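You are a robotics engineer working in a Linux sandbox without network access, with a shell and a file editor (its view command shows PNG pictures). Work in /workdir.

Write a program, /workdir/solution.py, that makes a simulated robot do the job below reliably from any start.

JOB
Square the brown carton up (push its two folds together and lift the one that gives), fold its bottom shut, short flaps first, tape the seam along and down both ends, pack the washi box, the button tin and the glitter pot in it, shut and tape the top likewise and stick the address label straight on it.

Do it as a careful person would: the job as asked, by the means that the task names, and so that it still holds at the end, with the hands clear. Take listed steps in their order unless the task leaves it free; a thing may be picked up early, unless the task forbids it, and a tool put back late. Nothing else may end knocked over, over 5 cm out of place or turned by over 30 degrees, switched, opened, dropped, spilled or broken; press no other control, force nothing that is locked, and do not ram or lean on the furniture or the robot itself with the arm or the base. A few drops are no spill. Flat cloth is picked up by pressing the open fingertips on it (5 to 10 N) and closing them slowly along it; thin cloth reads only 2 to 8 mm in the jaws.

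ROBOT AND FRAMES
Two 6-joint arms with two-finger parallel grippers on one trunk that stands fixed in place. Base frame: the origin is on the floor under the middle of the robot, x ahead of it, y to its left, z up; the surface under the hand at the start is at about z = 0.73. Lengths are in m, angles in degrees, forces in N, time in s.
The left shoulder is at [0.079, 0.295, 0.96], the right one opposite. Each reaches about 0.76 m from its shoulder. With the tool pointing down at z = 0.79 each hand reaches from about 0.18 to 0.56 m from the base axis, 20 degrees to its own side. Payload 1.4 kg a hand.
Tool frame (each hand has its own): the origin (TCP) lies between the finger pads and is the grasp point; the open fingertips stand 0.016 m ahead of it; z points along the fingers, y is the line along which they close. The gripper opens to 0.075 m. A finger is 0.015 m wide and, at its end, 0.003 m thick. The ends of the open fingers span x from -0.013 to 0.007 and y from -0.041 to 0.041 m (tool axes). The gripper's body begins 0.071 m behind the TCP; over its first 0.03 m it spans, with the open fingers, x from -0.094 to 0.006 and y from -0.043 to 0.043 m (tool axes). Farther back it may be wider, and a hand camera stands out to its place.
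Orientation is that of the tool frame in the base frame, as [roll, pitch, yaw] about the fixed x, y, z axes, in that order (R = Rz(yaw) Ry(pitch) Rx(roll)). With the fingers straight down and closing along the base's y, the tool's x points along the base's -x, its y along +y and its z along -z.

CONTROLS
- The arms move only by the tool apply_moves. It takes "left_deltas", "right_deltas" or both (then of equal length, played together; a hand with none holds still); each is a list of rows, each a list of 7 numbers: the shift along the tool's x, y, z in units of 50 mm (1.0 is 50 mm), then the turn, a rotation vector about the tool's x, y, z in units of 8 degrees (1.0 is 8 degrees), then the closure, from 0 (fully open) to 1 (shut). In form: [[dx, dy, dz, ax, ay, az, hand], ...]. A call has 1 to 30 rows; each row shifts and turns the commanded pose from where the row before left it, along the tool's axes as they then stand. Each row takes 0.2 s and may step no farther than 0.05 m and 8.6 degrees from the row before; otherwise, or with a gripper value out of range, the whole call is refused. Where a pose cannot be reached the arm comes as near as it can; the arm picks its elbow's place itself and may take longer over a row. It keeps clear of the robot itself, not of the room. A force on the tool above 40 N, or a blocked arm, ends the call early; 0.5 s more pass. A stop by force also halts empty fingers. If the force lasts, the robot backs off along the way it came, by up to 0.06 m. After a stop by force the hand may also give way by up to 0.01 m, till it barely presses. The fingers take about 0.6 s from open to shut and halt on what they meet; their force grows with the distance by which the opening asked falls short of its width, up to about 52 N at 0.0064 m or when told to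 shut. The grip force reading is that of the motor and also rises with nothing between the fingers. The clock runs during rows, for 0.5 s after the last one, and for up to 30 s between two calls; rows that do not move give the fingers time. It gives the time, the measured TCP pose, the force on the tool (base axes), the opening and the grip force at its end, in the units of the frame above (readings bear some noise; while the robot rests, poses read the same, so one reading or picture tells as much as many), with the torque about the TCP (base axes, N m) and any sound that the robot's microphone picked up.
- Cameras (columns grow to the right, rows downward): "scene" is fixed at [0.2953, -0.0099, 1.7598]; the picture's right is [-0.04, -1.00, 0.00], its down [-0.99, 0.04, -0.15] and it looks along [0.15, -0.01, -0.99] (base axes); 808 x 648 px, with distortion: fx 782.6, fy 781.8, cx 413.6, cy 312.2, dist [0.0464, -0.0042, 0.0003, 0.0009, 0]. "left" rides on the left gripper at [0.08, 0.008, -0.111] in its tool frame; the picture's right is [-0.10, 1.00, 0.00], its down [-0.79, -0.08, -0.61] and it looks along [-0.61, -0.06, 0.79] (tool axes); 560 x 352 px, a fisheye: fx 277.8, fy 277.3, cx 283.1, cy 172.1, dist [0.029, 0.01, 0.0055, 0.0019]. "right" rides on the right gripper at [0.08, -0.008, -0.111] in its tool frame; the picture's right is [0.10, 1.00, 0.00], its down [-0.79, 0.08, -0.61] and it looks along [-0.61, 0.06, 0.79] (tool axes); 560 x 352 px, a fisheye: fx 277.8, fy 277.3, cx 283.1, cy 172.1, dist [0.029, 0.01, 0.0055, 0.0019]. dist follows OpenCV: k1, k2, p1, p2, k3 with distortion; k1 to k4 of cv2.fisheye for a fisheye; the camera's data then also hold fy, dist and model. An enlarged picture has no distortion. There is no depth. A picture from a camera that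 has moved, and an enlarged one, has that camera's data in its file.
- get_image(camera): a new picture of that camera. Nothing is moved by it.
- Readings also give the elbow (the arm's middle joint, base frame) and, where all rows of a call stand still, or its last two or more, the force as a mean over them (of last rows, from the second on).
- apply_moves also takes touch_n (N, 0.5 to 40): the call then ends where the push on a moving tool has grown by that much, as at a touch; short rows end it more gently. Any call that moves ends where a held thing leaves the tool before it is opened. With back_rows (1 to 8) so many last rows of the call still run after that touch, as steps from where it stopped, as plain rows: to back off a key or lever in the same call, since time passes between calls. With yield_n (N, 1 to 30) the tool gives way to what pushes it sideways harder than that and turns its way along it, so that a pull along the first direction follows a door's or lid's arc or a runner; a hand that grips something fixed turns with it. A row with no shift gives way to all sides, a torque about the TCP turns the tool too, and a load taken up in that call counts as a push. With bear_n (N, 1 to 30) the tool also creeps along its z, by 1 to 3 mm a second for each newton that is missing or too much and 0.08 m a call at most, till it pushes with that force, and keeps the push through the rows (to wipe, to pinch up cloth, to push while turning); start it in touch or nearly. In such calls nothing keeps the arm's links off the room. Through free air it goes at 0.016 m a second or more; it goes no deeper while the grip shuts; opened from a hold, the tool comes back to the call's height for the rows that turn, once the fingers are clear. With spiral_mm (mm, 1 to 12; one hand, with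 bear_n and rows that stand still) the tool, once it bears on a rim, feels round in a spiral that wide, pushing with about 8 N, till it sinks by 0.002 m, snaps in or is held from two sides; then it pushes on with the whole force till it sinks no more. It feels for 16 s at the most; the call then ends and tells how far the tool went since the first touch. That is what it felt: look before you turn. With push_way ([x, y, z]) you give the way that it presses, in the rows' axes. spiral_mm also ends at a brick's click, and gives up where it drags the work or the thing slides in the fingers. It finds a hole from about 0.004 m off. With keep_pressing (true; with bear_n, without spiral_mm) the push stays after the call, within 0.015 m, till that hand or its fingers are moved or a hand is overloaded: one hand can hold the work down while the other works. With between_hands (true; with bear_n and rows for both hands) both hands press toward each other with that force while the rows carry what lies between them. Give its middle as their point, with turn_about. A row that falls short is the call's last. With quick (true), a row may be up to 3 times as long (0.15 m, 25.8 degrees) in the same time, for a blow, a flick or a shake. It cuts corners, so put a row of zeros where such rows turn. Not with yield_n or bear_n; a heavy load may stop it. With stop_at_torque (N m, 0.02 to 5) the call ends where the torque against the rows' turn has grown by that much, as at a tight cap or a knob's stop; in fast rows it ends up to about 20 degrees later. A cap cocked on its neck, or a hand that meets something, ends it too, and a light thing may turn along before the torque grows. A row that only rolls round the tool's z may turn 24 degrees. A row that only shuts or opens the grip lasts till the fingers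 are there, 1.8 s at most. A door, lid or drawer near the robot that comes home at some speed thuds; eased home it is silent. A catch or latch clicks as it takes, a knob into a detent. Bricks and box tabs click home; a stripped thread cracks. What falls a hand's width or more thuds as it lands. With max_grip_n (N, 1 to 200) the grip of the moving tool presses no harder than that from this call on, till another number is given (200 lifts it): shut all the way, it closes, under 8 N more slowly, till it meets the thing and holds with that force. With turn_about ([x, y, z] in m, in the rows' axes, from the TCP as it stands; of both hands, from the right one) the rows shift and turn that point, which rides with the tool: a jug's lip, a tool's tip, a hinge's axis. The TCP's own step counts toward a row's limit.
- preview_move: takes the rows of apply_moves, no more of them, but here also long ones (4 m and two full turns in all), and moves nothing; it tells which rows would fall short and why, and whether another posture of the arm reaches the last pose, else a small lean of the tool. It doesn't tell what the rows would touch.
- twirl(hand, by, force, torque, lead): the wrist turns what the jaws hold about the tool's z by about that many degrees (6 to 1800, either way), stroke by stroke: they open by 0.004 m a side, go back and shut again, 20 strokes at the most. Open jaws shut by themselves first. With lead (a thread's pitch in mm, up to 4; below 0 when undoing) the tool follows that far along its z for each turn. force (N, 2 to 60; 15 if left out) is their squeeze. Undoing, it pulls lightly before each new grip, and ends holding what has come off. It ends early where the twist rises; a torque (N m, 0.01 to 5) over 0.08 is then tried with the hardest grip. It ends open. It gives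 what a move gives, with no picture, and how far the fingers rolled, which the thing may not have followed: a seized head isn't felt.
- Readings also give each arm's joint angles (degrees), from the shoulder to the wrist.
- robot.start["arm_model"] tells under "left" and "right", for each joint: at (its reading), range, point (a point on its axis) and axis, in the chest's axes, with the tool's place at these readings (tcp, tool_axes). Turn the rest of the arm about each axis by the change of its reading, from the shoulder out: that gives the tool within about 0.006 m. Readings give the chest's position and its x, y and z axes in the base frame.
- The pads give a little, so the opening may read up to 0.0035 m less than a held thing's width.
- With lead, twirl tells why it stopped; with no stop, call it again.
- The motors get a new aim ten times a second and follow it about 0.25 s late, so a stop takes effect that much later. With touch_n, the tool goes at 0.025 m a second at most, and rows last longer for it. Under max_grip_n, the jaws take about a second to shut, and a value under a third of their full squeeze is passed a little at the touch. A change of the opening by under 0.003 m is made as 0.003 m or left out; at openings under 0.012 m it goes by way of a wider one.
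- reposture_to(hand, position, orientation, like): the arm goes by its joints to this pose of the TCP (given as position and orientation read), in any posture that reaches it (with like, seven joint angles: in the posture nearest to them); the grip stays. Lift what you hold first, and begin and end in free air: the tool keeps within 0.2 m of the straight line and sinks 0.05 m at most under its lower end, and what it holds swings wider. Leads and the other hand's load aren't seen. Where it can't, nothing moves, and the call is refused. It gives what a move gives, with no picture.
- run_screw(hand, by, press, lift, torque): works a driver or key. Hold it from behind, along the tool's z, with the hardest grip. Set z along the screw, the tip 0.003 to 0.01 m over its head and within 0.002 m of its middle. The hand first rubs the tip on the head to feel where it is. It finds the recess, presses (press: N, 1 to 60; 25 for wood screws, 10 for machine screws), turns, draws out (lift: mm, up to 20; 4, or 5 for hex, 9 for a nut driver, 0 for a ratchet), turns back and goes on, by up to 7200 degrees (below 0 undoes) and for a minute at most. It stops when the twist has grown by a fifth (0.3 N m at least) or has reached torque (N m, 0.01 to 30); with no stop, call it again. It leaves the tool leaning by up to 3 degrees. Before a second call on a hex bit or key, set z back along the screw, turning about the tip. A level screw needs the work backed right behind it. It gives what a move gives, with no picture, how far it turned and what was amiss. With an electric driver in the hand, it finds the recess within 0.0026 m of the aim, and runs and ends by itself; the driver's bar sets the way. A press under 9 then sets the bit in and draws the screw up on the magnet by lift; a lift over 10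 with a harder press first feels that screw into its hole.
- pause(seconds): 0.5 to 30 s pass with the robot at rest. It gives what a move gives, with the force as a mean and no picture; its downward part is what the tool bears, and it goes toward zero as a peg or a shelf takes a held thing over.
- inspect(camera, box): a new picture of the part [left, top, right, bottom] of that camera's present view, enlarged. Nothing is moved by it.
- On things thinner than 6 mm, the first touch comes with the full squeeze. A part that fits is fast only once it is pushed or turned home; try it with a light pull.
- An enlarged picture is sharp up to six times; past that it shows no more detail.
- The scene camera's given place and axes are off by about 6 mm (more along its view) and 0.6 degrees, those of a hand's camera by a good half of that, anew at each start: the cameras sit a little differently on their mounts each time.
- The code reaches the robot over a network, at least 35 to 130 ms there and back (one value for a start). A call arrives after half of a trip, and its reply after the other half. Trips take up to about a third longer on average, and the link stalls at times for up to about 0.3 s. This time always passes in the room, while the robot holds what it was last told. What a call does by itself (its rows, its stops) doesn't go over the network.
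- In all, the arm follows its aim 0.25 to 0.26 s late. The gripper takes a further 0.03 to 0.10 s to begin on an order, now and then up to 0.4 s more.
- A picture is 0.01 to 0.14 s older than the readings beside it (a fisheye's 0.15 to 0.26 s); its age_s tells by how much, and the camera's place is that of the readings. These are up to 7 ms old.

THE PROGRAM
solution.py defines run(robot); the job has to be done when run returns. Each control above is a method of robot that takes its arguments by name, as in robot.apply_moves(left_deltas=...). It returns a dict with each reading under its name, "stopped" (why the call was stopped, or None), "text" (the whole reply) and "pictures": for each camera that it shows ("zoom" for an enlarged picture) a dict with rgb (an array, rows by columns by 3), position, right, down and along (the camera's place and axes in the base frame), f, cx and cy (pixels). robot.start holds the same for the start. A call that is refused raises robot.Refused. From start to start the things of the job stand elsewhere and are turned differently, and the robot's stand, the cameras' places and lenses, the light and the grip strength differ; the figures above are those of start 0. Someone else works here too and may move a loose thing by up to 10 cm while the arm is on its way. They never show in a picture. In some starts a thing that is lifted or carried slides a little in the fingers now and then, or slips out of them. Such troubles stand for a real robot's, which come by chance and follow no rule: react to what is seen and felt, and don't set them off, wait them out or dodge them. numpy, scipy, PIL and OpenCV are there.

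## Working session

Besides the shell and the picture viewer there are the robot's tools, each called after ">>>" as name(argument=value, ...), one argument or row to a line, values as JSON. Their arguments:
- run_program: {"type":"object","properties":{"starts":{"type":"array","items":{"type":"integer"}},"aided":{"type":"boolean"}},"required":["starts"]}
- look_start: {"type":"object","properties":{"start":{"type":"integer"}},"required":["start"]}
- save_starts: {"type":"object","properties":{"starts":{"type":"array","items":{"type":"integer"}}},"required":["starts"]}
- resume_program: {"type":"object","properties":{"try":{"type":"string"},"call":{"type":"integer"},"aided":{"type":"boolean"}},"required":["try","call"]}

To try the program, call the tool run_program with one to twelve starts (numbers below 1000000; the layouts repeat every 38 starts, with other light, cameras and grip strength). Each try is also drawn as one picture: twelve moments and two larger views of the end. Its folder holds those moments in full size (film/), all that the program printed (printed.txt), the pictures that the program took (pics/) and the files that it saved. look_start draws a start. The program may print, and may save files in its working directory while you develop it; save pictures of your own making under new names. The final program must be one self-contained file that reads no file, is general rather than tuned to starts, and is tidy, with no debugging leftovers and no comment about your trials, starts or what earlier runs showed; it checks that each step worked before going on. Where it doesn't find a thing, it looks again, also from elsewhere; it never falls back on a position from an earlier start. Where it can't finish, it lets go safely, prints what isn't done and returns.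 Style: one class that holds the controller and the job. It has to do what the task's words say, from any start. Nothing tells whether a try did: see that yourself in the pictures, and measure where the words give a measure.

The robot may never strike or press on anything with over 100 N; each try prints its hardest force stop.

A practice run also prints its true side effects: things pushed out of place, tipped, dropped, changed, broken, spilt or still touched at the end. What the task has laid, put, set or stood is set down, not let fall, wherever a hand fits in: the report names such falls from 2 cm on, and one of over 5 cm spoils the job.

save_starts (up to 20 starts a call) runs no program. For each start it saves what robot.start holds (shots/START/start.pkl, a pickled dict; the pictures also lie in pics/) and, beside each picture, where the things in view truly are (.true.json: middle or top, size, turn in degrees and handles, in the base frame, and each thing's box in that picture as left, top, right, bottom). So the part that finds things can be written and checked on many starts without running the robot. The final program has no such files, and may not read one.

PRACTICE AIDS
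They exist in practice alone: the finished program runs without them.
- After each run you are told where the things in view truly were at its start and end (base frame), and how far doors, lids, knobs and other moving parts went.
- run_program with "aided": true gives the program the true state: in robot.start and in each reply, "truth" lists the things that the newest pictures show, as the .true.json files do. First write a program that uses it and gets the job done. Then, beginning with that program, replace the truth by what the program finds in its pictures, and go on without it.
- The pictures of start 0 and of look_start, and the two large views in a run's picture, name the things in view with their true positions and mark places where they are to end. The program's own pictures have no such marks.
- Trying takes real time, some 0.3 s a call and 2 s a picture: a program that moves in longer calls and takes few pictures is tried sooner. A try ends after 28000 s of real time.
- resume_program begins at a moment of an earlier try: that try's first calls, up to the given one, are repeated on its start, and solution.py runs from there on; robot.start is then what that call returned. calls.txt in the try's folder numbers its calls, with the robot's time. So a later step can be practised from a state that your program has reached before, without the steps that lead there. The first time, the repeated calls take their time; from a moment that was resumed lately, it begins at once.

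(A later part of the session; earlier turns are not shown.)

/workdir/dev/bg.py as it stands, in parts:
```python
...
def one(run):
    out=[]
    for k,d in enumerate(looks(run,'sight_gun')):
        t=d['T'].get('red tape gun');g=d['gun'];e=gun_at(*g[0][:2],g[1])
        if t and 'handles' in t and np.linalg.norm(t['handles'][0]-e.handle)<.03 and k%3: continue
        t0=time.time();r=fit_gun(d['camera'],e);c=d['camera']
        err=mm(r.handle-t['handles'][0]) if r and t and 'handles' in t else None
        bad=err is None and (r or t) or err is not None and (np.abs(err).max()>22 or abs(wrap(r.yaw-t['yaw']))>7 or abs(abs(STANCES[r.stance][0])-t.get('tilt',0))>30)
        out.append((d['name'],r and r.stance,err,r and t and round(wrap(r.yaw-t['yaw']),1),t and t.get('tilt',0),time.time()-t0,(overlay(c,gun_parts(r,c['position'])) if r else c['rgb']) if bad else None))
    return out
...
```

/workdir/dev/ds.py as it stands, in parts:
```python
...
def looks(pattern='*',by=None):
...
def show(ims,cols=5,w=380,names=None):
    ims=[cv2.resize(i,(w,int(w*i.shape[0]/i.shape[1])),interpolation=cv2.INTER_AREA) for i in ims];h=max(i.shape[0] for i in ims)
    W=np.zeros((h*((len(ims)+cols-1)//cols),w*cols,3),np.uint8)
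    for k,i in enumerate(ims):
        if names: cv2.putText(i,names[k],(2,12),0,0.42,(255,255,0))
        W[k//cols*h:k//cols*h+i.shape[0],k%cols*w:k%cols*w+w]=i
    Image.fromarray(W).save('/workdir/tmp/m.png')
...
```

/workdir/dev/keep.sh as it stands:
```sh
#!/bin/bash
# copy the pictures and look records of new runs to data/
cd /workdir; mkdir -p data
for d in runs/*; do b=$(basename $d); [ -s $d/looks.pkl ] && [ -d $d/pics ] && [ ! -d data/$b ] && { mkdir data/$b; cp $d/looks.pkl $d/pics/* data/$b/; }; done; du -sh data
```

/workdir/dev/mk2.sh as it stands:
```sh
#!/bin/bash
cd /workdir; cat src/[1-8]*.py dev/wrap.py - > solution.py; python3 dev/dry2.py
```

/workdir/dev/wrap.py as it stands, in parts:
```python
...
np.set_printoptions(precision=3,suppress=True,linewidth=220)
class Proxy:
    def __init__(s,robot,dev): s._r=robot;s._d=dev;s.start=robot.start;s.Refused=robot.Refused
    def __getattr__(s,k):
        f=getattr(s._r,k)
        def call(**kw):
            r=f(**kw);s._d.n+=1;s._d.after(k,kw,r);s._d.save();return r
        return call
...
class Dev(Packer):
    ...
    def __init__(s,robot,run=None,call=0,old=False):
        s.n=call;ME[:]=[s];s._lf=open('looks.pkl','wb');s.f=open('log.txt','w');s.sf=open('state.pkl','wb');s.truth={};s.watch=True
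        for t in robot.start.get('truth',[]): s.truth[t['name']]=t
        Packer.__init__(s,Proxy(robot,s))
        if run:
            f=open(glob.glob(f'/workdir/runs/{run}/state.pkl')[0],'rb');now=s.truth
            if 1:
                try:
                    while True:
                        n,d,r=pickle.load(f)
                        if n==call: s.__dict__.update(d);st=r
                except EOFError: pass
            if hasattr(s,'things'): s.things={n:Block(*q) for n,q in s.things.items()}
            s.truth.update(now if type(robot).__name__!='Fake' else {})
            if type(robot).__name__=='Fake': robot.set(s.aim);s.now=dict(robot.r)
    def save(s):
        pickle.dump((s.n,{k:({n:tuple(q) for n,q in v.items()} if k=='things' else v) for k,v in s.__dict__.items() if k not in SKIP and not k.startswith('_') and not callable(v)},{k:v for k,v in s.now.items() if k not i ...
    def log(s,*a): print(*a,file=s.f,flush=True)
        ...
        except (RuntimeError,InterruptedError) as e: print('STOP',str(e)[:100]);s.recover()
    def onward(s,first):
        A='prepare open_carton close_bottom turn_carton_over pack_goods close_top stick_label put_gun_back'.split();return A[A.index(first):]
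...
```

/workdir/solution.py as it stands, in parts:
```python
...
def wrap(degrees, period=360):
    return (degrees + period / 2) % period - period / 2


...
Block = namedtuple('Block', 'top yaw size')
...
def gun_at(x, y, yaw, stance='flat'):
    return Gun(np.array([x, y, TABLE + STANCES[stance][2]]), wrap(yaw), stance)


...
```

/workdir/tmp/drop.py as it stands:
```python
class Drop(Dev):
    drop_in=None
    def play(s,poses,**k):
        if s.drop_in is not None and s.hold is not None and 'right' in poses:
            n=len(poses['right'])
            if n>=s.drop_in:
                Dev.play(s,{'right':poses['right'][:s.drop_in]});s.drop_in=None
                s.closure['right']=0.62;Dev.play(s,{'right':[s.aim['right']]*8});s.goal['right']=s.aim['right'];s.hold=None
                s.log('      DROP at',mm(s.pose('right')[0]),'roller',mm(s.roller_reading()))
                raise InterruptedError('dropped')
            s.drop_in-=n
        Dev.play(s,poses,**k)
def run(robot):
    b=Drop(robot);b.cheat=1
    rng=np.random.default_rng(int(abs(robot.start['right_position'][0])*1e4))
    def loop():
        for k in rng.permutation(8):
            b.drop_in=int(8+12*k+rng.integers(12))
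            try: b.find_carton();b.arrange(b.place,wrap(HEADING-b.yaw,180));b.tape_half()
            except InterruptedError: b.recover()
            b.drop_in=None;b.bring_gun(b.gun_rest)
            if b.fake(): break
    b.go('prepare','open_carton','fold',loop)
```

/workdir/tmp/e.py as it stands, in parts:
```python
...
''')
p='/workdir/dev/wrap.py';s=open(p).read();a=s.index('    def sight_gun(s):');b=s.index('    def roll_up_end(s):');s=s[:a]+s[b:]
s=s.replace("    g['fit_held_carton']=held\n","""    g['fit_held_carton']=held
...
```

>>> run_program(
  starts=[0,1,7,9],
  aided=true,
)

```text
start 0: the program crashed; ended at 5 s after 3 calls; force stops 0; side effects: none; picture: runs/088_start0/film.png
truly, at the start (base frame, m): brown carton middle [0.472, -0.069, 0.732], turned -83.0 degrees; washi box middle [0.386, 0.161, 0.75], turned -55.0 degrees; brown carton inside top [0.43, -0.075, 0.813], turned -83.0 degrees; button tin middle [0.426, 0.249, 0.752], turned -42.0 degrees; glitter pot middle [0.481, 0.178, 0.761], turned -52.0 degrees; address label middle [0.546, 0.285, 0.811], turned -52.0 degrees; brown carton left bottom flap middle [0.384, -0.05, 0.738], turned to 0.0 degrees (shut 90.0, open 0.0); brown carton front bottom flap middle [0.384, -0.081, 0.732], turned to 0.0 degrees (shut 90.0, open 0.0); brown carton left wall middle [0.468, -0.04, 0.738], turned to 2.0 degrees (shut 90.0, open 0.0); card mat middle [0.489, 0.241, 0.733], turned -52.0 degrees; brown carton back bottom flap middle [0.404, -0.239, 0.741], turned to 0.0 degrees (shut 90.0, open 0.0); brown carton back wall middle [0.492, -0.228, 0.741], turned to 178.0 degrees (shut 90.0, open 0.0); label feeder middle [0.566, 0.301, 0.773], turned -52.0 degrees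; brown carton left top flap middle [0.553, -0.029, 0.738], turned to 0.0 degrees (shut 90.0, open 0.0); brown carton front top flap middle [0.56, -0.058, 0.732], turned to 0.0 degrees (shut 90.0, open 0.0); brown carton back top flap middle [0.581, -0.217, 0.741], turned to 0.0 degrees (shut 90.0, open 0.0)
truly, at the end (base frame, m): brown carton middle [0.472, -0.069, 0.732], turned -83.0 degrees; washi box middle [0.386, 0.161, 0.75], turned -55.0 degrees; brown carton inside top [0.43, -0.075, 0.813], turned -83.0 degrees; button tin middle [0.426, 0.249, 0.752], turned -42.0 degrees; glitter pot middle [0.481, 0.178, 0.761], turned -52.0 degrees; address label middle [0.546, 0.285, 0.811], turned -52.0 degrees; card mat middle [0.489, 0.241, 0.733], turned -52.0 degrees; label feeder middle [0.566, 0.301, 0.773], turned -52.0 degrees
truly, parts that move: brown carton left bottom flap turns from 90 (shut) to 0 (open) degrees: 0 at the start, 0 to 0 on the way, 0 at the end; brown carton front bottom flap turns from 90 (shut) to 0 (open) degrees: 0 at the start, 0 to 0 on the way, 0 at the end; brown carton left wall turns from 90 (shut) to 0 (open) degrees: 2 at the start, 2 to 2 on the way, 2 at the end; brown carton back bottom flap turns from 90 (shut) to 0 (open) degrees: 0 at the start, 0 to 0 on the way, 0 at the end; brown carton back wall turns from 90 (shut) to 0 (open) degrees: 178 at the start, 178 to 178 on the way, 178 at the end; brown carton left top flap turns from 90 (shut) to 0 (open) degrees: 0 at the start, 0 to 0 on the way, 0 at the end; brown carton front top flap turns from 90 (shut) to 0 (open) degrees: 0 at the start, 0 to 0 on the way, 0 at the end; brown carton back top flap turns from 90 (shut) to 0 (open) degrees: 0 at the start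, 0 to 0 on the way, 0 at the end
run"](Robot())
  File "solution.py", line 1819, in run
    b.go('prepare','open_carton','fold',loop)
    ~~~~^^^^^^^^^^^^^^^^^^^^^^^^^^^^^^^^^^^^^
  File "solution.py", line 1758, in go
    for k in steps: getattr(s,k)() if isinstance(k,str) else k()
                    ~~~~~~~~~~~~^^
  File "solution.py", line 1540, in prepare
    self.find_label()
    ~~~~~~~~~~~~~~~^^
  File "solution.py", line 1741, in find_label
    Packer.find_label(s);t=s.seen().get('address label');s.log('      label',mm(s.label[0])[:2],round(s.label[1]),Q,*(('err',mm(s.label[0]-t['centre']),round(wrap(s.label[1]-t['yaw']),1)) if t else ()))
    ~~~~~~~~~~~~~~~~~^^^
  File "solution.py", line 767, in find_label
    self.label = self.search('label', fit_feeder, self.label[0])
                 ~~~~~~~~~~~^^^^^^^^^^^^^^^^^^^^^^^^^^^^^^^^^^^^
  File "solution.py", line 717, in search
    for camera in self.views(point):
                  ~~~~~~~~~~^^^^^^^
  File "solution.py", line 709, in views
    yield self.look(point, 0.7)
          ~~~~~~~~~^^^^^^^^^^^^
  File "solution.py", line 686, in look
    return self.develop('scene', self.robot.inspect(camera='scene', box=box)['pictures']['zoom'])
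                                 ~~~~~~~~~~~~~~~~~~^^^^^^^^^^^^^^^^^^^^^^^^^
  File "solution.py", line 1638, in call
    r=f(**kw);s._d.n+=1;s._d.after(k,kw,r);s._d.save();return r
                        ~~~~~~~~~~^^^^^^^^
  File "solution.py", line 1664, in after
    if name in('get_image','inspect') and not s.fake(): s.note(name,kw,r)
                                                        ~~~~~~^^^^^^^^^^^
  File "solution.py", line 1685, in note
    pickle.dump(dict(n=s.n,by=names,cam=kw.get('camera'),kind=name,truth=r.get('truth'),all=copy.deepcopy(s.truth),pose={h:s.pose(h) for h in HANDS},opening={h:s.now[h+'_opening'] for h in HANDS},
    ~~~~~~~~~~~^^^^^^^^^^^^^^^^^^^^^^^^^^^^^^^^^^^^^^^^^^^^^^^^^^^^^^^^^^^^^^^^^^^^^^^^^^^^^^^^^^^^^^^^^^^^^^^^^^^^^^^^^^^^^^^^^^^^^^^^^^^^^^^^^^^^^^^^^^^^^^^^^^^^^^^^^^^^^^^^^^^^^^^^^^^^^^^^^^^^^
        **{k:getattr(s,k,None) for k in('middle','yaw','place','gun','level','flaps','hold','wood','eye_error','label')},things={n:tuple(q) for n,q in s.things.items()}),s._lf);s._lf.flush()
        ^^^^^^^^^^^^^^^^^^^^^^^^^^^^^^^^^^^^^^^^^^^^^^^^^^^^^^^^^^^^^^^^^^^^^^^^^^^^^^^^^^^^^^^^^^^^^^^^^^^^^^^^^^^^^^^^^^^^^^^^^^^^^^^^^^^^^^^^^^^^^^^^^^^^^^^^^^^^^^^^^^^^^^^^
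_pickle.PicklingError: Can't pickle <class '<run_path>.Gun'>: import of module '<run_path>' failed

start 1: the program crashed; ended at 4 s after 3 calls; force stops 0; side effects: none; picture: runs/088_start1/film.png
truly, at the start (base frame, m): brown carton middle [0.34, -0.098, 0.732], turned -87.0 degrees; washi box middle [0.506, 0.154, 0.75], turned 65.0 degrees; brown carton inside top [0.298, -0.1, 0.813], turned -87.0 degrees; button tin middle [0.411, 0.144, 0.752], turned 78.0 degrees; glitter pot middle [0.445, 0.228, 0.761], turned 68.0 degrees; address label middle [0.319, 0.23, 0.811], turned 68.0 degrees; label feeder middle [0.295, 0.24, 0.773], turned 68.0 degrees; card mat middle [0.386, 0.203, 0.733], turned 68.0 degrees; brown carton left wall middle [0.338, -0.067, 0.738], turned to 2.0 degrees (shut 90.0, open 0.0); brown carton left bottom flap middle [0.253, -0.073, 0.738], turned to 0.0 degrees (shut 90.0, open 0.0); brown carton front bottom flap middle [0.251, -0.103, 0.732], turned to 0.0 degrees (shut 90.0, open 0.0); brown carton left top flap middle [0.423, -0.062, 0.738], turned to 0.0 degrees (shut 90.0, open 0.0); brown carton back wall middle [0.349, -0.257, 0.741], turned to 178.0 degrees (shut 90.0, open 0.0); brown carton front top flap middle [0.429, -0.092, 0.732], turned to 0.0 degrees (shut 90.0, open 0.0); brown carton back bottom flap middle [0.261, -0.262, 0.741], turned to 0.0 degrees (shut 90.0, open 0.0); brown carton right wall middle [0.351, -0.287, 0.735], turned to 2.0 degrees (shut 90.0, open 0.0)
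truly, at the end (base frame, m): brown carton middle [0.34, -0.098, 0.732], turned -87.0 degrees; washi box middle [0.506, 0.154, 0.75], turned 65.0 degrees; brown carton inside top [0.298, -0.1, 0.813], turned -87.0 degrees; button tin middle [0.411, 0.144, 0.752], turned 78.0 degrees; glitter pot middle [0.445, 0.228, 0.761], turned 68.0 degrees; address label middle [0.319, 0.23, 0.811], turned 68.0 degrees; label feeder middle [0.295, 0.24, 0.773], turned 68.0 degrees; card mat middle [0.386, 0.203, 0.733], turned 68.0 degrees
truly, parts that move: brown carton left wall turns from 90 (shut) to 0 (open) degrees: 2 at the start, 2 to 2 on the way, 2 at the end; brown carton left bottom flap turns from 90 (shut) to 0 (open) degrees: 0 at the start, 0 to 0 on the way, 0 at the end; brown carton front bottom flap turns from 90 (shut) to 0 (open) degrees: 0 at the start, 0 to 0 on the way, 0 at the end; brown carton left top flap turns from 90 (shut) to 0 (open) degrees: 0 at the start, 0 to 0 on the way, 0 at the end; brown carton back wall turns from 90 (shut) to 0 (open) degrees: 178 at the start, 178 to 178 on the way, 178 at the end; brown carton front top flap turns from 90 (shut) to 0 (open) degrees: 0 at the start, 0 to 0 on the way, 0 at the end; brown carton back bottom flap turns from 90 (shut) to 0 (open) degrees: 0 at the start, 0 to 0 on the way, 0 at the end; brown carton right wall turns from 90 (shut) to 0 (open) degrees: 2 at the start, 2 to 2 on the way, 2 at the end
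run"](Robot())
  File "solution.py", line 1819, in run
    b.go('prepare','open_carton','fold',loop)
    ~~~~^^^^^^^^^^^^^^^^^^^^^^^^^^^^^^^^^^^^^
  File "solution.py", line 1758, in go
    for k in steps: getattr(s,k)() if isinstance(k,str) else k()
                    ~~~~~~~~~~~~^^
  File "solution.py", line 1540, in prepare
    self.find_label()
    ~~~~~~~~~~~~~~~^^
  File "solution.py", line 1741, in find_label
    Packer.find_label(s);t=s.seen().get('address label');s.log('      label',mm(s.label[0])[:2],round(s.label[1]),Q,*(('err',mm(s.label[0]-t['centre']),round(wrap(s.label[1]-t['yaw']),1)) if t else ()))
    ~~~~~~~~~~~~~~~~~^^^
  File "solution.py", line 767, in find_label
    self.label = self.search('label', fit_feeder, self.label[0])
                 ~~~~~~~~~~~^^^^^^^^^^^^^^^^^^^^^^^^^^^^^^^^^^^^
  File "solution.py", line 717, in search
    for camera in self.views(point):
                  ~~~~~~~~~~^^^^^^^
  File "solution.py", line 709, in views
    yield self.look(point, 0.7)
          ~~~~~~~~~^^^^^^^^^^^^
  File "solution.py", line 686, in look
    return self.develop('scene', self.robot.inspect(camera='scene', box=box)['pictures']['zoom'])
                                 ~~~~~~~~~~~~~~~~~~^^^^^^^^^^^^^^^^^^^^^^^^^
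  File "solution.py", line 1638, in call
    r=f(**kw);s._d.n+=1;s._d.after(k,kw,r);s._d.save();return r
                        ~~~~~~~~~~^^^^^^^^
  File "solution.py", line 1664, in after
    if name in('get_image','inspect') and not s.fake(): s.note(name,kw,r)
                                                        ~~~~~~^^^^^^^^^^^
  File "solution.py", line 1685, in note
    pickle.dump(dict(n=s.n,by=names,cam=kw.get('camera'),kind=name,truth=r.get('truth'),all=copy.deepcopy(s.truth),pose={h:s.pose(h) for h in HANDS},opening={h:s.now[h+'_opening'] for h in HANDS},
    ~~~~~~~~~~~^^^^^^^^^^^^^^^^^^^^^^^^^^^^^^^^^^^^^^^^^^^^^^^^^^^^^^^^^^^^^^^^^^^^^^^^^^^^^^^^^^^^^^^^^^^^^^^^^^^^^^^^^^^^^^^^^^^^^^^^^^^^^^^^^^^^^^^^^^^^^^^^^^^^^^^^^^^^^^^^^^^^^^^^^^^^^^^^^^^^^
        **{k:getattr(s,k,None) for k in('middle','yaw','place','gun','level','flaps','hold','wood','eye_error','label')},things={n:tuple(q) for n,q in s.things.items()}),s._lf);s._lf.flush()
        ^^^^^^^^^^^^^^^^^^^^^^^^^^^^^^^^^^^^^^^^^^^^^^^^^^^^^^^^^^^^^^^^^^^^^^^^^^^^^^^^^^^^^^^^^^^^^^^^^^^^^^^^^^^^^^^^^^^^^^^^^^^^^^^^^^^^^^^^^^^^^^^^^^^^^^^^^^^^^^^^^^^^^^^^
_pickle.PicklingError: Can't pickle <class '<run_path>.Gun'>: import of module '<run_path>' failed

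start 7: the program crashed; ended at 4 s after 3 calls; force stops 0; side effects: none; picture: runs/088_start7/film.png
truly, at the start (base frame, m): brown carton middle [0.5, -0.198, 0.732], turned -92.0 degrees; washi box middle [0.453, -0.01, 0.75], turned -28.0 degrees; brown carton inside top [0.458, -0.197, 0.813], turned -92.0 degrees; button tin middle [0.449, 0.086, 0.752], turned -15.0 degrees; glitter pot middle [0.53, 0.047, 0.761], turned -25.0 degrees; address label middle [0.54, 0.172, 0.811], turned -25.0 degrees; brown carton left bottom flap middle [0.416, -0.166, 0.738], turned to 0.0 degrees (shut 90.0, open 0.0); brown carton front bottom flap middle [0.412, -0.196, 0.732], turned to 0.0 degrees (shut 90.0, open 0.0); brown carton back bottom flap middle [0.407, -0.356, 0.741], turned to 0.0 degrees (shut 90.0, open 0.0); brown carton left wall middle [0.501, -0.168, 0.738], turned to 2.0 degrees (shut 90.0, open 0.0); brown carton back wall middle [0.496, -0.358, 0.741], turned to 178.0 degrees (shut 90.0, open 0.0); brown carton left top flap middle [0.586, -0.171, 0.738], turned to 0.0 degrees (shut 90.0, open 0.0); brown carton front top flap middle [0.589, -0.201, 0.732], turned to 0.0 degrees (shut 90.0, open 0.0); brown carton back top flap middle [0.585, -0.361, 0.741], turned to 0.0 degrees (shut 90.0, open 0.0); card mat middle [0.509, 0.107, 0.733], turned -25.0 degrees; label feeder middle [0.551, 0.195, 0.773], turned -25.0 degrees
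truly, at the end (base frame, m): brown carton middle [0.5, -0.198, 0.732], turned -92.0 degrees; washi box middle [0.453, -0.01, 0.75], turned -28.0 degrees; brown carton inside top [0.458, -0.197, 0.813], turned -92.0 degrees; button tin middle [0.449, 0.086, 0.752], turned -15.0 degrees; glitter pot middle [0.53, 0.047, 0.761], turned -25.0 degrees; address label middle [0.54, 0.172, 0.811], turned -25.0 degrees; label feeder middle [0.551, 0.195, 0.773], turned -25.0 degrees; card mat middle [0.509, 0.107, 0.733], turned -25.0 degrees
truly, parts that move: brown carton left bottom flap turns from 90 (shut) to 0 (open) degrees: 0 at the start, 0 to 0 on the way, 0 at the end; brown carton front bottom flap turns from 90 (shut) to 0 (open) degrees: 0 at the start, 0 to 0 on the way, 0 at the end; brown carton back bottom flap turns from 90 (shut) to 0 (open) degrees: 0 at the start, 0 to 0 on the way, 0 at the end; brown carton left wall turns from 90 (shut) to 0 (open) degrees: 2 at the start, 2 to 2 on the way, 2 at the end; brown carton back wall turns from 90 (shut) to 0 (open) degrees: 178 at the start, 178 to 178 on the way, 178 at the end; brown carton left top flap turns from 90 (shut) to 0 (open) degrees: 0 at the start, 0 to 0 on the way, 0 at the end; brown carton front top flap turns from 90 (shut) to 0 (open) degrees: 0 at the start, 0 to 0 on the way, 0 at the end; brown carton back top flap turns from 90 (shut) to 0 (open) degrees: 0 at the start, 0 to 0 on the way, 0 at the end
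run"](Robot())
  File "solution.py", line 1819, in run
    b.go('prepare','open_carton','fold',loop)
    ~~~~^^^^^^^^^^^^^^^^^^^^^^^^^^^^^^^^^^^^^
  File "solution.py", line 1758, in go
    for k in steps: getattr(s,k)() if isinstance(k,str) else k()
                    ~~~~~~~~~~~~^^
  File "solution.py", line 1540, in prepare
    self.find_label()
    ~~~~~~~~~~~~~~~^^
  File "solution.py", line 1741, in find_label
    Packer.find_label(s);t=s.seen().get('address label');s.log('      label',mm(s.label[0])[:2],round(s.label[1]),Q,*(('err',mm(s.label[0]-t['centre']),round(wrap(s.label[1]-t['yaw']),1)) if t else ()))
    ~~~~~~~~~~~~~~~~~^^^
  File "solution.py", line 767, in find_label
    self.label = self.search('label', fit_feeder, self.label[0])
                 ~~~~~~~~~~~^^^^^^^^^^^^^^^^^^^^^^^^^^^^^^^^^^^^
  File "solution.py", line 717, in search
    for camera in self.views(point):
                  ~~~~~~~~~~^^^^^^^
  File "solution.py", line 709, in views
    yield self.look(point, 0.7)
          ~~~~~~~~~^^^^^^^^^^^^
  File "solution.py", line 686, in look
    return self.develop('scene', self.robot.inspect(camera='scene', box=box)['pictures']['zoom'])
                                 ~~~~~~~~~~~~~~~~~~^^^^^^^^^^^^^^^^^^^^^^^^^
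  File "solution.py", line 1638, in call
    r=f(**kw);s._d.n+=1;s._d.after(k,kw,r);s._d.save();return r
                        ~~~~~~~~~~^^^^^^^^
  File "solution.py", line 1664, in after
    if name in('get_image','inspect') and not s.fake(): s.note(name,kw,r)
                                                        ~~~~~~^^^^^^^^^^^
  File "solution.py", line 1685, in note
    pickle.dump(dict(n=s.n,by=names,cam=kw.get('camera'),kind=name,truth=r.get('truth'),all=copy.deepcopy(s.truth),pose={h:s.pose(h) for h in HANDS},opening={h:s.now[h+'_opening'] for h in HANDS},
    ~~~~~~~~~~~^^^^^^^^^^^^^^^^^^^^^^^^^^^^^^^^^^^^^^^^^^^^^^^^^^^^^^^^^^^^^^^^^^^^^^^^^^^^^^^^^^^^^^^^^^^^^^^^^^^^^^^^^^^^^^^^^^^^^^^^^^^^^^^^^^^^^^^^^^^^^^^^^^^^^^^^^^^^^^^^^^^^^^^^^^^^^^^^^^^^^
        **{k:getattr(s,k,None) for k in('middle','yaw','place','gun','level','flaps','hold','wood','eye_error','label')},things={n:tuple(q) for n,q in s.things.items()}),s._lf);s._lf.flush()
        ^^^^^^^^^^^^^^^^^^^^^^^^^^^^^^^^^^^^^^^^^^^^^^^^^^^^^^^^^^^^^^^^^^^^^^^^^^^^^^^^^^^^^^^^^^^^^^^^^^^^^^^^^^^^^^^^^^^^^^^^^^^^^^^^^^^^^^^^^^^^^^^^^^^^^^^^^^^^^^^^^^^^^^^^
_pickle.PicklingError: Can't pickle <class '<run_path>.Gun'>: import of module '<run_path>' failed

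start 9: the program crashed; ended at 4 s after 3 calls; force stops 0; side effects: none; picture: runs/088_start9/film.png
truly, at the start (base frame, m): brown carton middle [0.483, -0.172, 0.732], turned -89.0 degrees; washi box middle [0.441, 0.184, 0.75], turned -113.0 degrees; brown carton inside top [0.441, -0.172, 0.813], turned -89.0 degrees; button tin middle [0.536, 0.198, 0.752], turned -100.0 degrees; glitter pot middle [0.505, 0.113, 0.761], turned -110.0 degrees; address label middle [0.631, 0.116, 0.811], turned -110.0 degrees; brown carton left bottom flap middle [0.398, -0.142, 0.738], turned to 0.0 degrees (shut 90.0, open 0.0); brown carton front bottom flap middle [0.395, -0.172, 0.732], turned to 0.0 degrees (shut 90.0, open 0.0); brown carton left wall middle [0.483, -0.142, 0.738], turned to 2.0 degrees (shut 90.0, open 0.0); brown carton back bottom flap middle [0.396, -0.332, 0.741], turned to 0.0 degrees (shut 90.0, open 0.0); card mat middle [0.563, 0.14, 0.733], turned -110.0 degrees; brown carton left top flap middle [0.568, -0.141, 0.738], turned to 0.0 degrees (shut 90.0, open 0.0); brown carton back wall middle [0.485, -0.332, 0.741], turned to 178.0 degrees (shut 90.0, open 0.0); brown carton front top flap middle [0.572, -0.171, 0.732], turned to 0.0 degrees (shut 90.0, open 0.0); label feeder middle [0.655, 0.107, 0.773], turned -110.0 degrees; brown carton back top flap middle [0.574, -0.331, 0.741], turned to 0.0 degrees (shut 90.0, open 0.0)
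truly, at the end (base frame, m): brown carton middle [0.483, -0.172, 0.732], turned -89.0 degrees; washi box middle [0.441, 0.184, 0.75], turned -113.0 degrees; brown carton inside top [0.441, -0.172, 0.813], turned -89.0 degrees; button tin middle [0.536, 0.198, 0.752], turned -100.0 degrees; glitter pot middle [0.505, 0.113, 0.761], turned -110.0 degrees; address label middle [0.631, 0.116, 0.811], turned -110.0 degrees
truly, parts that move: brown carton left bottom flap turns from 90 (shut) to 0 (open) degrees: 0 at the start, 0 to 0 on the way, 0 at the end; brown carton front bottom flap turns from 90 (shut) to 0 (open) degrees: 0 at the start, 0 to 0 on the way, 0 at the end; brown carton left wall turns from 90 (shut) to 0 (open) degrees: 2 at the start, 2 to 2 on the way, 2 at the end; brown carton back bottom flap turns from 90 (shut) to 0 (open) degrees: 0 at the start, 0 to 0 on the way, 0 at the end; brown carton left top flap turns from 90 (shut) to 0 (open) degrees: 0 at the start, 0 to 0 on the way, 0 at the end; brown carton back wall turns from 90 (shut) to 0 (open) degrees: 178 at the start, 178 to 178 on the way, 178 at the end; brown carton front top flap turns from 90 (shut) to 0 (open) degrees: 0 at the start, 0 to 0 on the way, 0 at the end; brown carton back top flap turns from 90 (shut) to 0 (open) degrees: 0 at the start, 0 to 0 on the way, 0 at the end
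run"](Robot())
  File "solution.py", line 1819, in run
    b.go('prepare','open_carton','fold',loop)
    ~~~~^^^^^^^^^^^^^^^^^^^^^^^^^^^^^^^^^^^^^
  File "solution.py", line 1758, in go
    for k in steps: getattr(s,k)() if isinstance(k,str) else k()
                    ~~~~~~~~~~~~^^
  File "solution.py", line 1540, in prepare
    self.find_label()
    ~~~~~~~~~~~~~~~^^
  File "solution.py", line 1741, in find_label
    Packer.find_label(s);t=s.seen().get('address label');s.log('      label',mm(s.label[0])[:2],round(s.label[1]),Q,*(('err',mm(s.label[0]-t['centre']),round(wrap(s.label[1]-t['yaw']),1)) if t else ()))
    ~~~~~~~~~~~~~~~~~^^^
  File "solution.py", line 767, in find_label
    self.label = self.search('label', fit_feeder, self.label[0])
                 ~~~~~~~~~~~^^^^^^^^^^^^^^^^^^^^^^^^^^^^^^^^^^^^
  File "solution.py", line 717, in search
    for camera in self.views(point):
                  ~~~~~~~~~~^^^^^^^
  File "solution.py", line 709, in views
    yield self.look(point, 0.7)
          ~~~~~~~~~^^^^^^^^^^^^
  File "solution.py", line 686, in look
    return self.develop('scene', self.robot.inspect(camera='scene', box=box)['pictures']['zoom'])
                                 ~~~~~~~~~~~~~~~~~~^^^^^^^^^^^^^^^^^^^^^^^^^
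  File "solution.py", line 1638, in call
    r=f(**kw);s._d.n+=1;s._d.after(k,kw,r);s._d.save();return r
                        ~~~~~~~~~~^^^^^^^^
  File "solution.py", line 1664, in after
    if name in('get_image','inspect') and not s.fake(): s.note(name,kw,r)
                                                        ~~~~~~^^^^^^^^^^^
  File "solution.py", line 1685, in note
    pickle.dump(dict(n=s.n,by=names,cam=kw.get('camera'),kind=name,truth=r.get('truth'),all=copy.deepcopy(s.truth),pose={h:s.pose(h) for h in HANDS},opening={h:s.now[h+'_opening'] for h in HANDS},
    ~~~~~~~~~~~^^^^^^^^^^^^^^^^^^^^^^^^^^^^^^^^^^^^^^^^^^^^^^^^^^^^^^^^^^^^^^^^^^^^^^^^^^^^^^^^^^^^^^^^^^^^^^^^^^^^^^^^^^^^^^^^^^^^^^^^^^^^^^^^^^^^^^^^^^^^^^^^^^^^^^^^^^^^^^^^^^^^^^^^^^^^^^^^^^^^^
        **{k:getattr(s,k,None) for k in('middle','yaw','place','gun','level','flaps','hold','wood','eye_error','label')},things={n:tuple(q) for n,q in s.things.items()}),s._lf);s._lf.flush()
        ^^^^^^^^^^^^^^^^^^^^^^^^^^^^^^^^^^^^^^^^^^^^^^^^^^^^^^^^^^^^^^^^^^^^^^^^^^^^^^^^^^^^^^^^^^^^^^^^^^^^^^^^^^^^^^^^^^^^^^^^^^^^^^^^^^^^^^^^^^^^^^^^^^^^^^^^^^^^^^^^^^^^^^^^
_pickle.PicklingError: Can't pickle <class '<run_path>.Gun'>: import of module '<run_path>' failed
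```

```bash
cd /workdir && dev/keep.sh; for s in 0 1 7 9; do echo == $s; dev/sm 088_start$s "^ (DROP|trouble|gun (None|CHEAT|flipped|on))|stopped|drag:tr|turn_gun_:sw" 100 | cut -c1-75 | tr '\n' ';' | sed 's/ DROP/\nDROP/g; s/ gun//g'; echo; done
```

```text
879M	data
== 0

== 1

== 7

== 9
```

```bash
cd /workdir && python3 - <<'E'
p='/workdir/dev/wrap.py';s=open(p).read()
s=s.replace("class Proxy:","Gun.__reduce__=Block.__reduce__=lambda g:(tuple,(list(g),))\nclass Proxy:")
s=s.replace("            s.truth.update(now if","            for k in('gun','gun_rest','gun_home'):\n                g=getattr(s,k,None)\n                if g: setattr(s,k,gun_at(*g[0][:2],*g[1:]))\n            s.truth.update(now if")
s=s.replace("    def onward(s,first):","""        except Exception as e:
            import traceback;s.log(traceback.format_exc());print('CRASH',repr(e)[:150],traceback.extract_tb(e.__traceback__)[-1][1:3])
    def onward(s,first):""")
open(p,'w').write(s)
E
dev/mk2.sh < tmp/drop.py | tail -1; python3 - <<'E'
import runpy,pickle
g=runpy.run_path('/workdir/solution.py');print(pickle.loads(pickle.dumps({'a':g['gun_at'](1,2,3)})))
E
rm -rf data/088*
```

```text
dry ok 143 calls 268 s
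{'a': (array([1.   , 2.   , 0.759]), 3.0, 'flat')}
```

>>> run_program(
  starts=[0,1,7,9],
  aided=true,
)

```text
start 0: the program ran to its end; ended at 49 s after 30 calls; force stops 0; side effects: none; picture: runs/089_start0/film.png
truly, at the start (base frame, m): brown carton middle [0.472, -0.069, 0.732], turned -83.0 degrees; washi box middle [0.386, 0.161, 0.75], turned -55.0 degrees; brown carton inside top [0.43, -0.075, 0.813], turned -83.0 degrees; button tin middle [0.426, 0.249, 0.752], turned -42.0 degrees; glitter pot middle [0.481, 0.178, 0.761], turned -52.0 degrees; address label middle [0.546, 0.285, 0.811], turned -52.0 degrees; brown carton left bottom flap middle [0.384, -0.05, 0.738], turned to 0.0 degrees (shut 90.0, open 0.0); brown carton front bottom flap middle [0.384, -0.081, 0.732], turned to 0.0 degrees (shut 90.0, open 0.0); brown carton left wall middle [0.468, -0.04, 0.738], turned to 2.0 degrees (shut 90.0, open 0.0); card mat middle [0.489, 0.241, 0.733], turned -52.0 degrees; brown carton back bottom flap middle [0.404, -0.239, 0.741], turned to 0.0 degrees (shut 90.0, open 0.0); brown carton back wall middle [0.492, -0.228, 0.741], turned to 178.0 degrees (shut 90.0, open 0.0); label feeder middle [0.566, 0.301, 0.773], turned -52.0 degrees; brown carton left top flap middle [0.553, -0.029, 0.738], turned to 0.0 degrees (shut 90.0, open 0.0); brown carton front top flap middle [0.56, -0.058, 0.732], turned to 0.0 degrees (shut 90.0, open 0.0); brown carton back top flap middle [0.581, -0.217, 0.741], turned to 0.0 degrees (shut 90.0, open 0.0)
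truly, at the end (base frame, m): brown carton middle [0.472, -0.069, 0.732], turned -83.0 degrees; washi box middle [0.386, 0.161, 0.75], turned -55.0 degrees; brown carton inside top [0.43, -0.075, 0.813], turned -83.0 degrees; button tin middle [0.426, 0.249, 0.752], turned -42.0 degrees; glitter pot middle [0.481, 0.178, 0.761], turned -52.0 degrees; address label middle [0.546, 0.285, 0.811], turned -52.0 degrees; card mat middle [0.489, 0.241, 0.733], turned -52.0 degrees; label feeder middle [0.566, 0.301, 0.773], turned -52.0 degrees
truly, parts that move: brown carton left bottom flap turns from 90 (shut) to 0 (open) degrees: 0 at the start, 0 to 0 on the way, 0 at the end; brown carton front bottom flap turns from 90 (shut) to 0 (open) degrees: 0 at the start, 0 to 0 on the way, 0 at the end; brown carton left wall turns from 90 (shut) to 0 (open) degrees: 2 at the start, 2 to 2 on the way, 2 at the end; brown carton back bottom flap turns from 90 (shut) to 0 (open) degrees: 0 at the start, 0 to 0 on the way, 0 at the end; brown carton back wall turns from 90 (shut) to 0 (open) degrees: 178 at the start, 178 to 178 on the way, 178 at the end; brown carton left top flap turns from 90 (shut) to 0 (open) degrees: 0 at the start, 0 to 0 on the way, 0 at the end; brown carton front top flap turns from 90 (shut) to 0 (open) degrees: 0 at the start, 0 to 0 on the way, 0 at the end; brown carton back top flap turns from 90 (shut) to 0 (open) degrees: 0 at the start, 0 to 0 on the way, 0 at the end
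STOP the washi box was not found

start 1: the program ran to its end; ended at 485 s after 243 calls; force stops 0; side effects: swap gun on the floor; picture: runs/089_start1/film.png
truly, at the start (base frame, m): brown carton middle [0.34, -0.098, 0.732], turned -87.0 degrees; washi box middle [0.506, 0.154, 0.75], turned 65.0 degrees; brown carton inside top [0.298, -0.1, 0.813], turned -87.0 degrees; button tin middle [0.411, 0.144, 0.752], turned 78.0 degrees; glitter pot middle [0.445, 0.228, 0.761], turned 68.0 degrees; address label middle [0.319, 0.23, 0.811], turned 68.0 degrees; label feeder middle [0.295, 0.24, 0.773], turned 68.0 degrees; card mat middle [0.386, 0.203, 0.733], turned 68.0 degrees; brown carton left wall middle [0.338, -0.067, 0.738], turned to 2.0 degrees (shut 90.0, open 0.0); brown carton left bottom flap middle [0.253, -0.073, 0.738], turned to 0.0 degrees (shut 90.0, open 0.0); brown carton front bottom flap middle [0.251, -0.103, 0.732], turned to 0.0 degrees (shut 90.0, open 0.0); brown carton left top flap middle [0.423, -0.062, 0.738], turned to 0.0 degrees (shut 90.0, open 0.0); brown carton back wall middle [0.349, -0.257, 0.741], turned to 178.0 degrees (shut 90.0, open 0.0); brown carton front top flap middle [0.429, -0.092, 0.732], turned to 0.0 degrees (shut 90.0, open 0.0); brown carton back bottom flap middle [0.261, -0.262, 0.741], turned to 0.0 degrees (shut 90.0, open 0.0); brown carton right wall middle [0.351, -0.287, 0.735], turned to 2.0 degrees (shut 90.0, open 0.0)
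truly, at the end (base frame, m): brown carton middle [0.367, -0.173, 0.859], turned -73.0 degrees; washi box middle [0.506, 0.154, 0.75], turned 65.0 degrees; brown carton inside top [0.445, -0.15, 0.901], turned -73.0 degrees; button tin middle [0.411, 0.144, 0.752], turned 78.0 degrees; glitter pot middle [0.445, 0.228, 0.761], turned 68.0 degrees; address label middle [0.319, 0.23, 0.811], turned 68.0 degrees; label feeder middle [0.295, 0.24, 0.773], turned 68.0 degrees; card mat middle [0.386, 0.203, 0.733], turned 68.0 degrees; brown carton left wall middle [0.413, -0.042, 0.859], turned to 90.0 degrees (shut 90.0, open 0.0); brown carton left bottom flap middle [0.424, -0.081, 0.903], turned to 90.0 degrees (shut 90.0, open 0.0)
truly, parts that move: brown carton left wall turns from 90 (shut) to 0 (open) degrees: 2 at the start, 2 to 134.9 on the way, 90 at the end; brown carton left bottom flap turns from 90 (shut) to 0 (open) degrees: 0 at the start, 0 to 124.8 on the way, 90 at the end; brown carton front bottom flap turns from 90 (shut) to 0 (open) degrees: 0 at the start, -1.5 to 90.3 on the way, 90.3 at the end; brown carton left top flap turns from 90 (shut) to 0 (open) degrees: 0 at the start, 0 to 0.1 on the way, 0 at the end; brown carton back wall turns from 90 (shut) to 0 (open) degrees: 178 at the start, 45.1 to 178 on the way, 90 at the end; brown carton front top flap turns from 90 (shut) to 0 (open) degrees: 0 at the start, -3.4 to 1.2 on the way, -1.1 at the end; brown carton back bottom flap turns from 90 (shut) to 0 (open) degrees: 0 at the start, -16.5 to 90.3 on the way, 90.3 at the end; brown carton right wall turns from 90 (shut) to 0 (open) degrees: 2 at the start, 2 to 134.9 on the way, 90 at the end
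STOP the tape gun was not found

start 7: the program ran to its end; ended at 823 s after 463 calls; force stops 1, the hardest at 40 N; side effects: none; picture: runs/089_start7/film.png
truly, at the start (base frame, m): brown carton middle [0.5, -0.198, 0.732], turned -92.0 degrees; washi box middle [0.453, -0.01, 0.75], turned -28.0 degrees; brown carton inside top [0.458, -0.197, 0.813], turned -92.0 degrees; button tin middle [0.449, 0.086, 0.752], turned -15.0 degrees; glitter pot middle [0.53, 0.047, 0.761], turned -25.0 degrees; address label middle [0.54, 0.172, 0.811], turned -25.0 degrees; brown carton left bottom flap middle [0.416, -0.166, 0.738], turned to 0.0 degrees (shut 90.0, open 0.0); brown carton front bottom flap middle [0.412, -0.196, 0.732], turned to 0.0 degrees (shut 90.0, open 0.0); brown carton back bottom flap middle [0.407, -0.356, 0.741], turned to 0.0 degrees (shut 90.0, open 0.0); brown carton left wall middle [0.501, -0.168, 0.738], turned to 2.0 degrees (shut 90.0, open 0.0); brown carton back wall middle [0.496, -0.358, 0.741], turned to 178.0 degrees (shut 90.0, open 0.0); brown carton left top flap middle [0.586, -0.171, 0.738], turned to 0.0 degrees (shut 90.0, open 0.0); brown carton front top flap middle [0.589, -0.201, 0.732], turned to 0.0 degrees (shut 90.0, open 0.0); brown carton back top flap middle [0.585, -0.361, 0.741], turned to 0.0 degrees (shut 90.0, open 0.0); card mat middle [0.509, 0.107, 0.733], turned -25.0 degrees; label feeder middle [0.551, 0.195, 0.773], turned -25.0 degrees
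truly, at the end (base frame, m): brown carton middle [0.328, -0.168, 0.859], turned -92.0 degrees; washi box middle [0.456, -0.001, 0.75], turned -26.0 degrees; brown carton inside top [0.409, -0.17, 0.901], turned -92.0 degrees; button tin middle [0.451, 0.09, 0.752], turned -15.0 degrees; glitter pot middle [0.532, 0.052, 0.761], turned -25.0 degrees; address label middle [0.541, 0.177, 0.811], turned -25.0 degrees; label feeder middle [0.552, 0.201, 0.773], turned -25.0 degrees; brown carton left wall middle [0.413, -0.058, 0.859], turned to 89.9 degrees (shut 90.0, open 0.0); brown carton left bottom flap middle [0.411, -0.099, 0.903], turned to 90.0 degrees (shut 90.0, open 0.0); card mat middle [0.511, 0.112, 0.733], turned -25.0 degrees
truly, parts that move: brown carton left bottom flap turns from 90 (shut) to 0 (open) degrees: 0 at the start, 0 to 121.3 on the way, 90 at the end; brown carton front bottom flap turns from 90 (shut) to 0 (open) degrees: 0 at the start, -0.7 to 90.3 on the way, 90.3 at the end; brown carton back bottom flap turns from 90 (shut) to 0 (open) degrees: 0 at the start, -18.7 to 90.3 on the way, 90.3 at the end; brown carton left wall turns from 90 (shut) to 0 (open) degrees: 2 at the start, 2 to 130.8 on the way, 89.9 at the end; brown carton back wall turns from 90 (shut) to 0 (open) degrees: 178 at the start, 49.2 to 178 on the way, 90.1 at the end; brown carton left top flap turns from 90 (shut) to 0 (open) degrees: 0 at the start, 0 to 0.3 on the way, 0.3 at the end; brown carton front top flap turns from 90 (shut) to 0 (open) degrees: 0 at the start, -2.9 to 3.8 on the way, -0.3 at the end; brown carton back top flap turns from 90 (shut) to 0 (open) degrees: 0 at the start, -0.2 to 8.5 on the way, 0.4 at the end
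STOP moving the tape gun did not work

start 9: the program ran to its end; ended at 342 s after 171 calls; force stops 0; side effects: swap gun on the floor; picture: runs/089_start9/film.png
truly, at the start (base frame, m): brown carton middle [0.483, -0.172, 0.732], turned -89.0 degrees; washi box middle [0.441, 0.184, 0.75], turned -113.0 degrees; brown carton inside top [0.441, -0.172, 0.813], turned -89.0 degrees; button tin middle [0.536, 0.198, 0.752], turned -100.0 degrees; glitter pot middle [0.505, 0.113, 0.761], turned -110.0 degrees; address label middle [0.631, 0.116, 0.811], turned -110.0 degrees; brown carton left bottom flap middle [0.398, -0.142, 0.738], turned to 0.0 degrees (shut 90.0, open 0.0); brown carton front bottom flap middle [0.395, -0.172, 0.732], turned to 0.0 degrees (shut 90.0, open 0.0); brown carton left wall middle [0.483, -0.142, 0.738], turned to 2.0 degrees (shut 90.0, open 0.0); brown carton back bottom flap middle [0.396, -0.332, 0.741], turned to 0.0 degrees (shut 90.0, open 0.0); card mat middle [0.563, 0.14, 0.733], turned -110.0 degrees; brown carton left top flap middle [0.568, -0.141, 0.738], turned to 0.0 degrees (shut 90.0, open 0.0); brown carton back wall middle [0.485, -0.332, 0.741], turned to 178.0 degrees (shut 90.0, open 0.0); brown carton front top flap middle [0.572, -0.171, 0.732], turned to 0.0 degrees (shut 90.0, open 0.0); label feeder middle [0.655, 0.107, 0.773], turned -110.0 degrees; brown carton back top flap middle [0.574, -0.331, 0.741], turned to 0.0 degrees (shut 90.0, open 0.0)
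truly, at the end (base frame, m): brown carton middle [0.393, -0.191, 0.859], turned -74.0 degrees; washi box middle [0.441, 0.184, 0.75], turned -113.0 degrees; brown carton inside top [0.471, -0.168, 0.901], turned -74.0 degrees; button tin middle [0.536, 0.198, 0.752], turned -100.0 degrees; glitter pot middle [0.505, 0.113, 0.761], turned -110.0 degrees; address label middle [0.631, 0.116, 0.811], turned -110.0 degrees; brown carton left wall middle [0.44, -0.061, 0.859], turned to 89.8 degrees (shut 90.0, open 0.0)
truly, parts that move: brown carton left bottom flap turns from 90 (shut) to 0 (open) degrees: 0 at the start, 0 to 115 on the way, 87.4 at the end; brown carton front bottom flap turns from 90 (shut) to 0 (open) degrees: 0 at the start, -1 to 90.3 on the way, 52.6 at the end; brown carton left wall turns from 90 (shut) to 0 (open) degrees: 2 at the start, 2 to 133.2 on the way, 89.8 at the end; brown carton back bottom flap turns from 90 (shut) to 0 (open) degrees: 0 at the start, -21.6 to 90.3 on the way, 52.8 at the end; brown carton left top flap turns from 90 (shut) to 0 (open) degrees: 0 at the start, 0 to 0 on the way, 0 at the end; brown carton back wall turns from 90 (shut) to 0 (open) degrees: 178 at the start, 46.8 to 178 on the way, 90.2 at the end; brown carton front top flap turns from 90 (shut) to 0 (open) degrees: 0 at the start, -2.9 to 1.4 on the way, -0.4 at the end; brown carton back top flap turns from 90 (shut) to 0 (open) degrees: 0 at the start, 0 to 8.2 on the way, 1.5 at the end
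STOP the tape gun was not found
```

```bash
cd /workdir && dev/keep.sh; cat > dev/drops <<'E'
#!/bin/bash
cd /workdir; for d in runs/$1_*; do s=$(basename $d); echo == $s; dev/sm $s "^ (DROP|trouble|gun (None|CHEAT|flipped|on))|stopped|drag:tr|turn_gun_:sw" 100 | sed 's/.*drag:tr.*/DRAG/; s/.*turn_gun_:sw.*/TURN/' | cut -c1-75 | uniq | tr '\n' ';' | sed 's/ DROP/\nDROP/g; s/ gun//g' | cut -c1-420; echo; done
E
chmod +x dev/drops; dev/drops 089
```

```text
957M	data
== 089_start0

== 089_start1

DROP at [496 -322 1094] roller [9 -79 13]; None true [462 -472 751] 167.0 176; CHEAT; flipped [460 -471] 167 err [-2 1 1] 0 176; None true [462 -472 751] 167.0 176; CHEAT;TURN;
DROP at [509 -489 1084] roller [-27 -177 56]; None;

== 089_start7
 87 113 raise_fol:mo l [447 -86 733] e [-1 -8 12] [-2 1 -2] F [-2 5 8] o 9 ; 87 113 raise_fol:mo r [442 -472 740] e [12 -59 -111] [-4 -3 0] F [-2 -4 0]; trouble squaring the carton stopped in row 9 (left hand): the force on the; trouble squaring the carton the carton did not open; trouble folding the short flaps a pose was out of reach;
DROP at [421 -652 932] roller [-156 -414 7]; None true [319 -683 759] -4.0 0; CHEAT;
DROP at [504 -348 1082] roller [-8 -42 1];DRAG;
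DROP at [524 -383 1079] roller [2 -87 -2]; None true [560 -598 751] 158.0 176; CHEAT; flipped [541 -588] 156 err [-19 10 1] -2 176;DRAG; flipped [574 -616] 158 err [-4 -3 1] 1 176;DRAG; flipped [574 -618] 158 err [-4 -5 1] 2 176;DRAG; flipped [574 -618] 157 err [-4 -4 1] 1 176;DRAG; flipped [575 -619] 157 err [-3 -5 1] 1 176;DRAG; flipped [570 -619] 155 err [-7 -6 -7] 0 180;DRAG; flipped [573 -619] 157 err [-5 -4 1] 

== 089_start9
 CHEAT;
DROP at [536 -529 1059] roller [-2 -179 82]; None;
```

```bash
cd /workdir && sed -i "s/looks(run,'sight_gun')/(d for d in looks(run) if {'sight_gun','find_gun','grip_gun'}\&set(d['by']))/" dev/bg.py && cat > tmp/a.py <<'E'
exec(open('/workdir/dev/ds.py').read())
ims=[];N=[]
for d in list(looks('089_start0'))[-4:-1]: ims.append(d['camera']['rgb']);N.append(d['name'])
ims[0]=ims[0][100:100+int(ims[0].shape[1]*.63)]
show(ims,4,350,N);os.rename('/workdir/tmp/m.png','/workdir/tmp/m0.png')
E
OMP_NUM_THREADS=1 python3 tmp/a.py; OMP_NUM_THREADS=1 N=0 python3 dev/bg.py '089*'; python3 -c "
from PIL import Image;import numpy as np
Image.fromarray(np.vstack([np.array(Image.open('/workdir/tmp/'+f)) for f in('m0.png','m.png')])).save('/workdir/tmp/m.png')"; dev/sm 089_start0 washi; grep -n "drag:" runs/089_start7/log.txt | cut -d: -f2- | sed 's/\[ */[/g; s/  */ /g' | head -9
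```

```text
37 16 mm [ 7.637 15.631 19.489] deg [1.6   3.25  4.705] s 1.4023217897157412
089/1:164 None None None 176; 089/1:167 None None None 176; 089/7:259 None None None 0; 089/7:319 flat [ 33 -14   0] -2.8 0; 089/7:379 None None None 176; 089/7:381 None None None 176; 089/9:20 flat [25 -8  0] 4.2 0; 089/9:22 flat [ 57 -16   0] 0.1 0; 089/9:39 flat [ 29 -30   0] 4.7 0; 
odd ok: []
 thing washi scene None 0.3 err None 
 thing washi fishe None -0.48 err None 
 thing washi fishe None -0.35 err None 
 thing washi fishe None -0.45 err None 
322 550 drag:tr r [689 -629 812] e [0 0 -2] [0 0 0] F [5 -2 0] o 0 m 9 
323 556 drag:mo r [573 -575 784] e [91 -41 0] [-7 -15 1] F [5 -2 13] o 0 m 22 
324 559 drag:mo r [518 -551 784] e [36 -17 0] [-4 -8 0] F [6 -3 13] o 0 m 38 
325 560 drag:mo r [490 -536 829] e [7 -2 -5] [0 -2 0] F [1 1 -2] o 0 m 28 
384 666 drag:tr r [440 -514 814] e [3 -2 1] [-1 -1 0] F [0 0 2] o 0 m 43 
385 670 drag:mo r [438 -512 785] e [-44 22 1] [5 10 0] F [-10 4 27] o 0 m 38 
386 671 drag:mo r [489 -539 828] e [7 -5 -5] [-1 -1 0] F [1 0 -3] o 0 m 29 
392 683 drag:tr r [469 -547 813] e [2 -2 -1] [-1 0 0] F [-6 4 0] o 0 m 34 
393 685 drag:mo r [465 -540 784] e [-17 -6 1] [-2 4 -1] F [-5 -2 28] o 0 m 37 
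```

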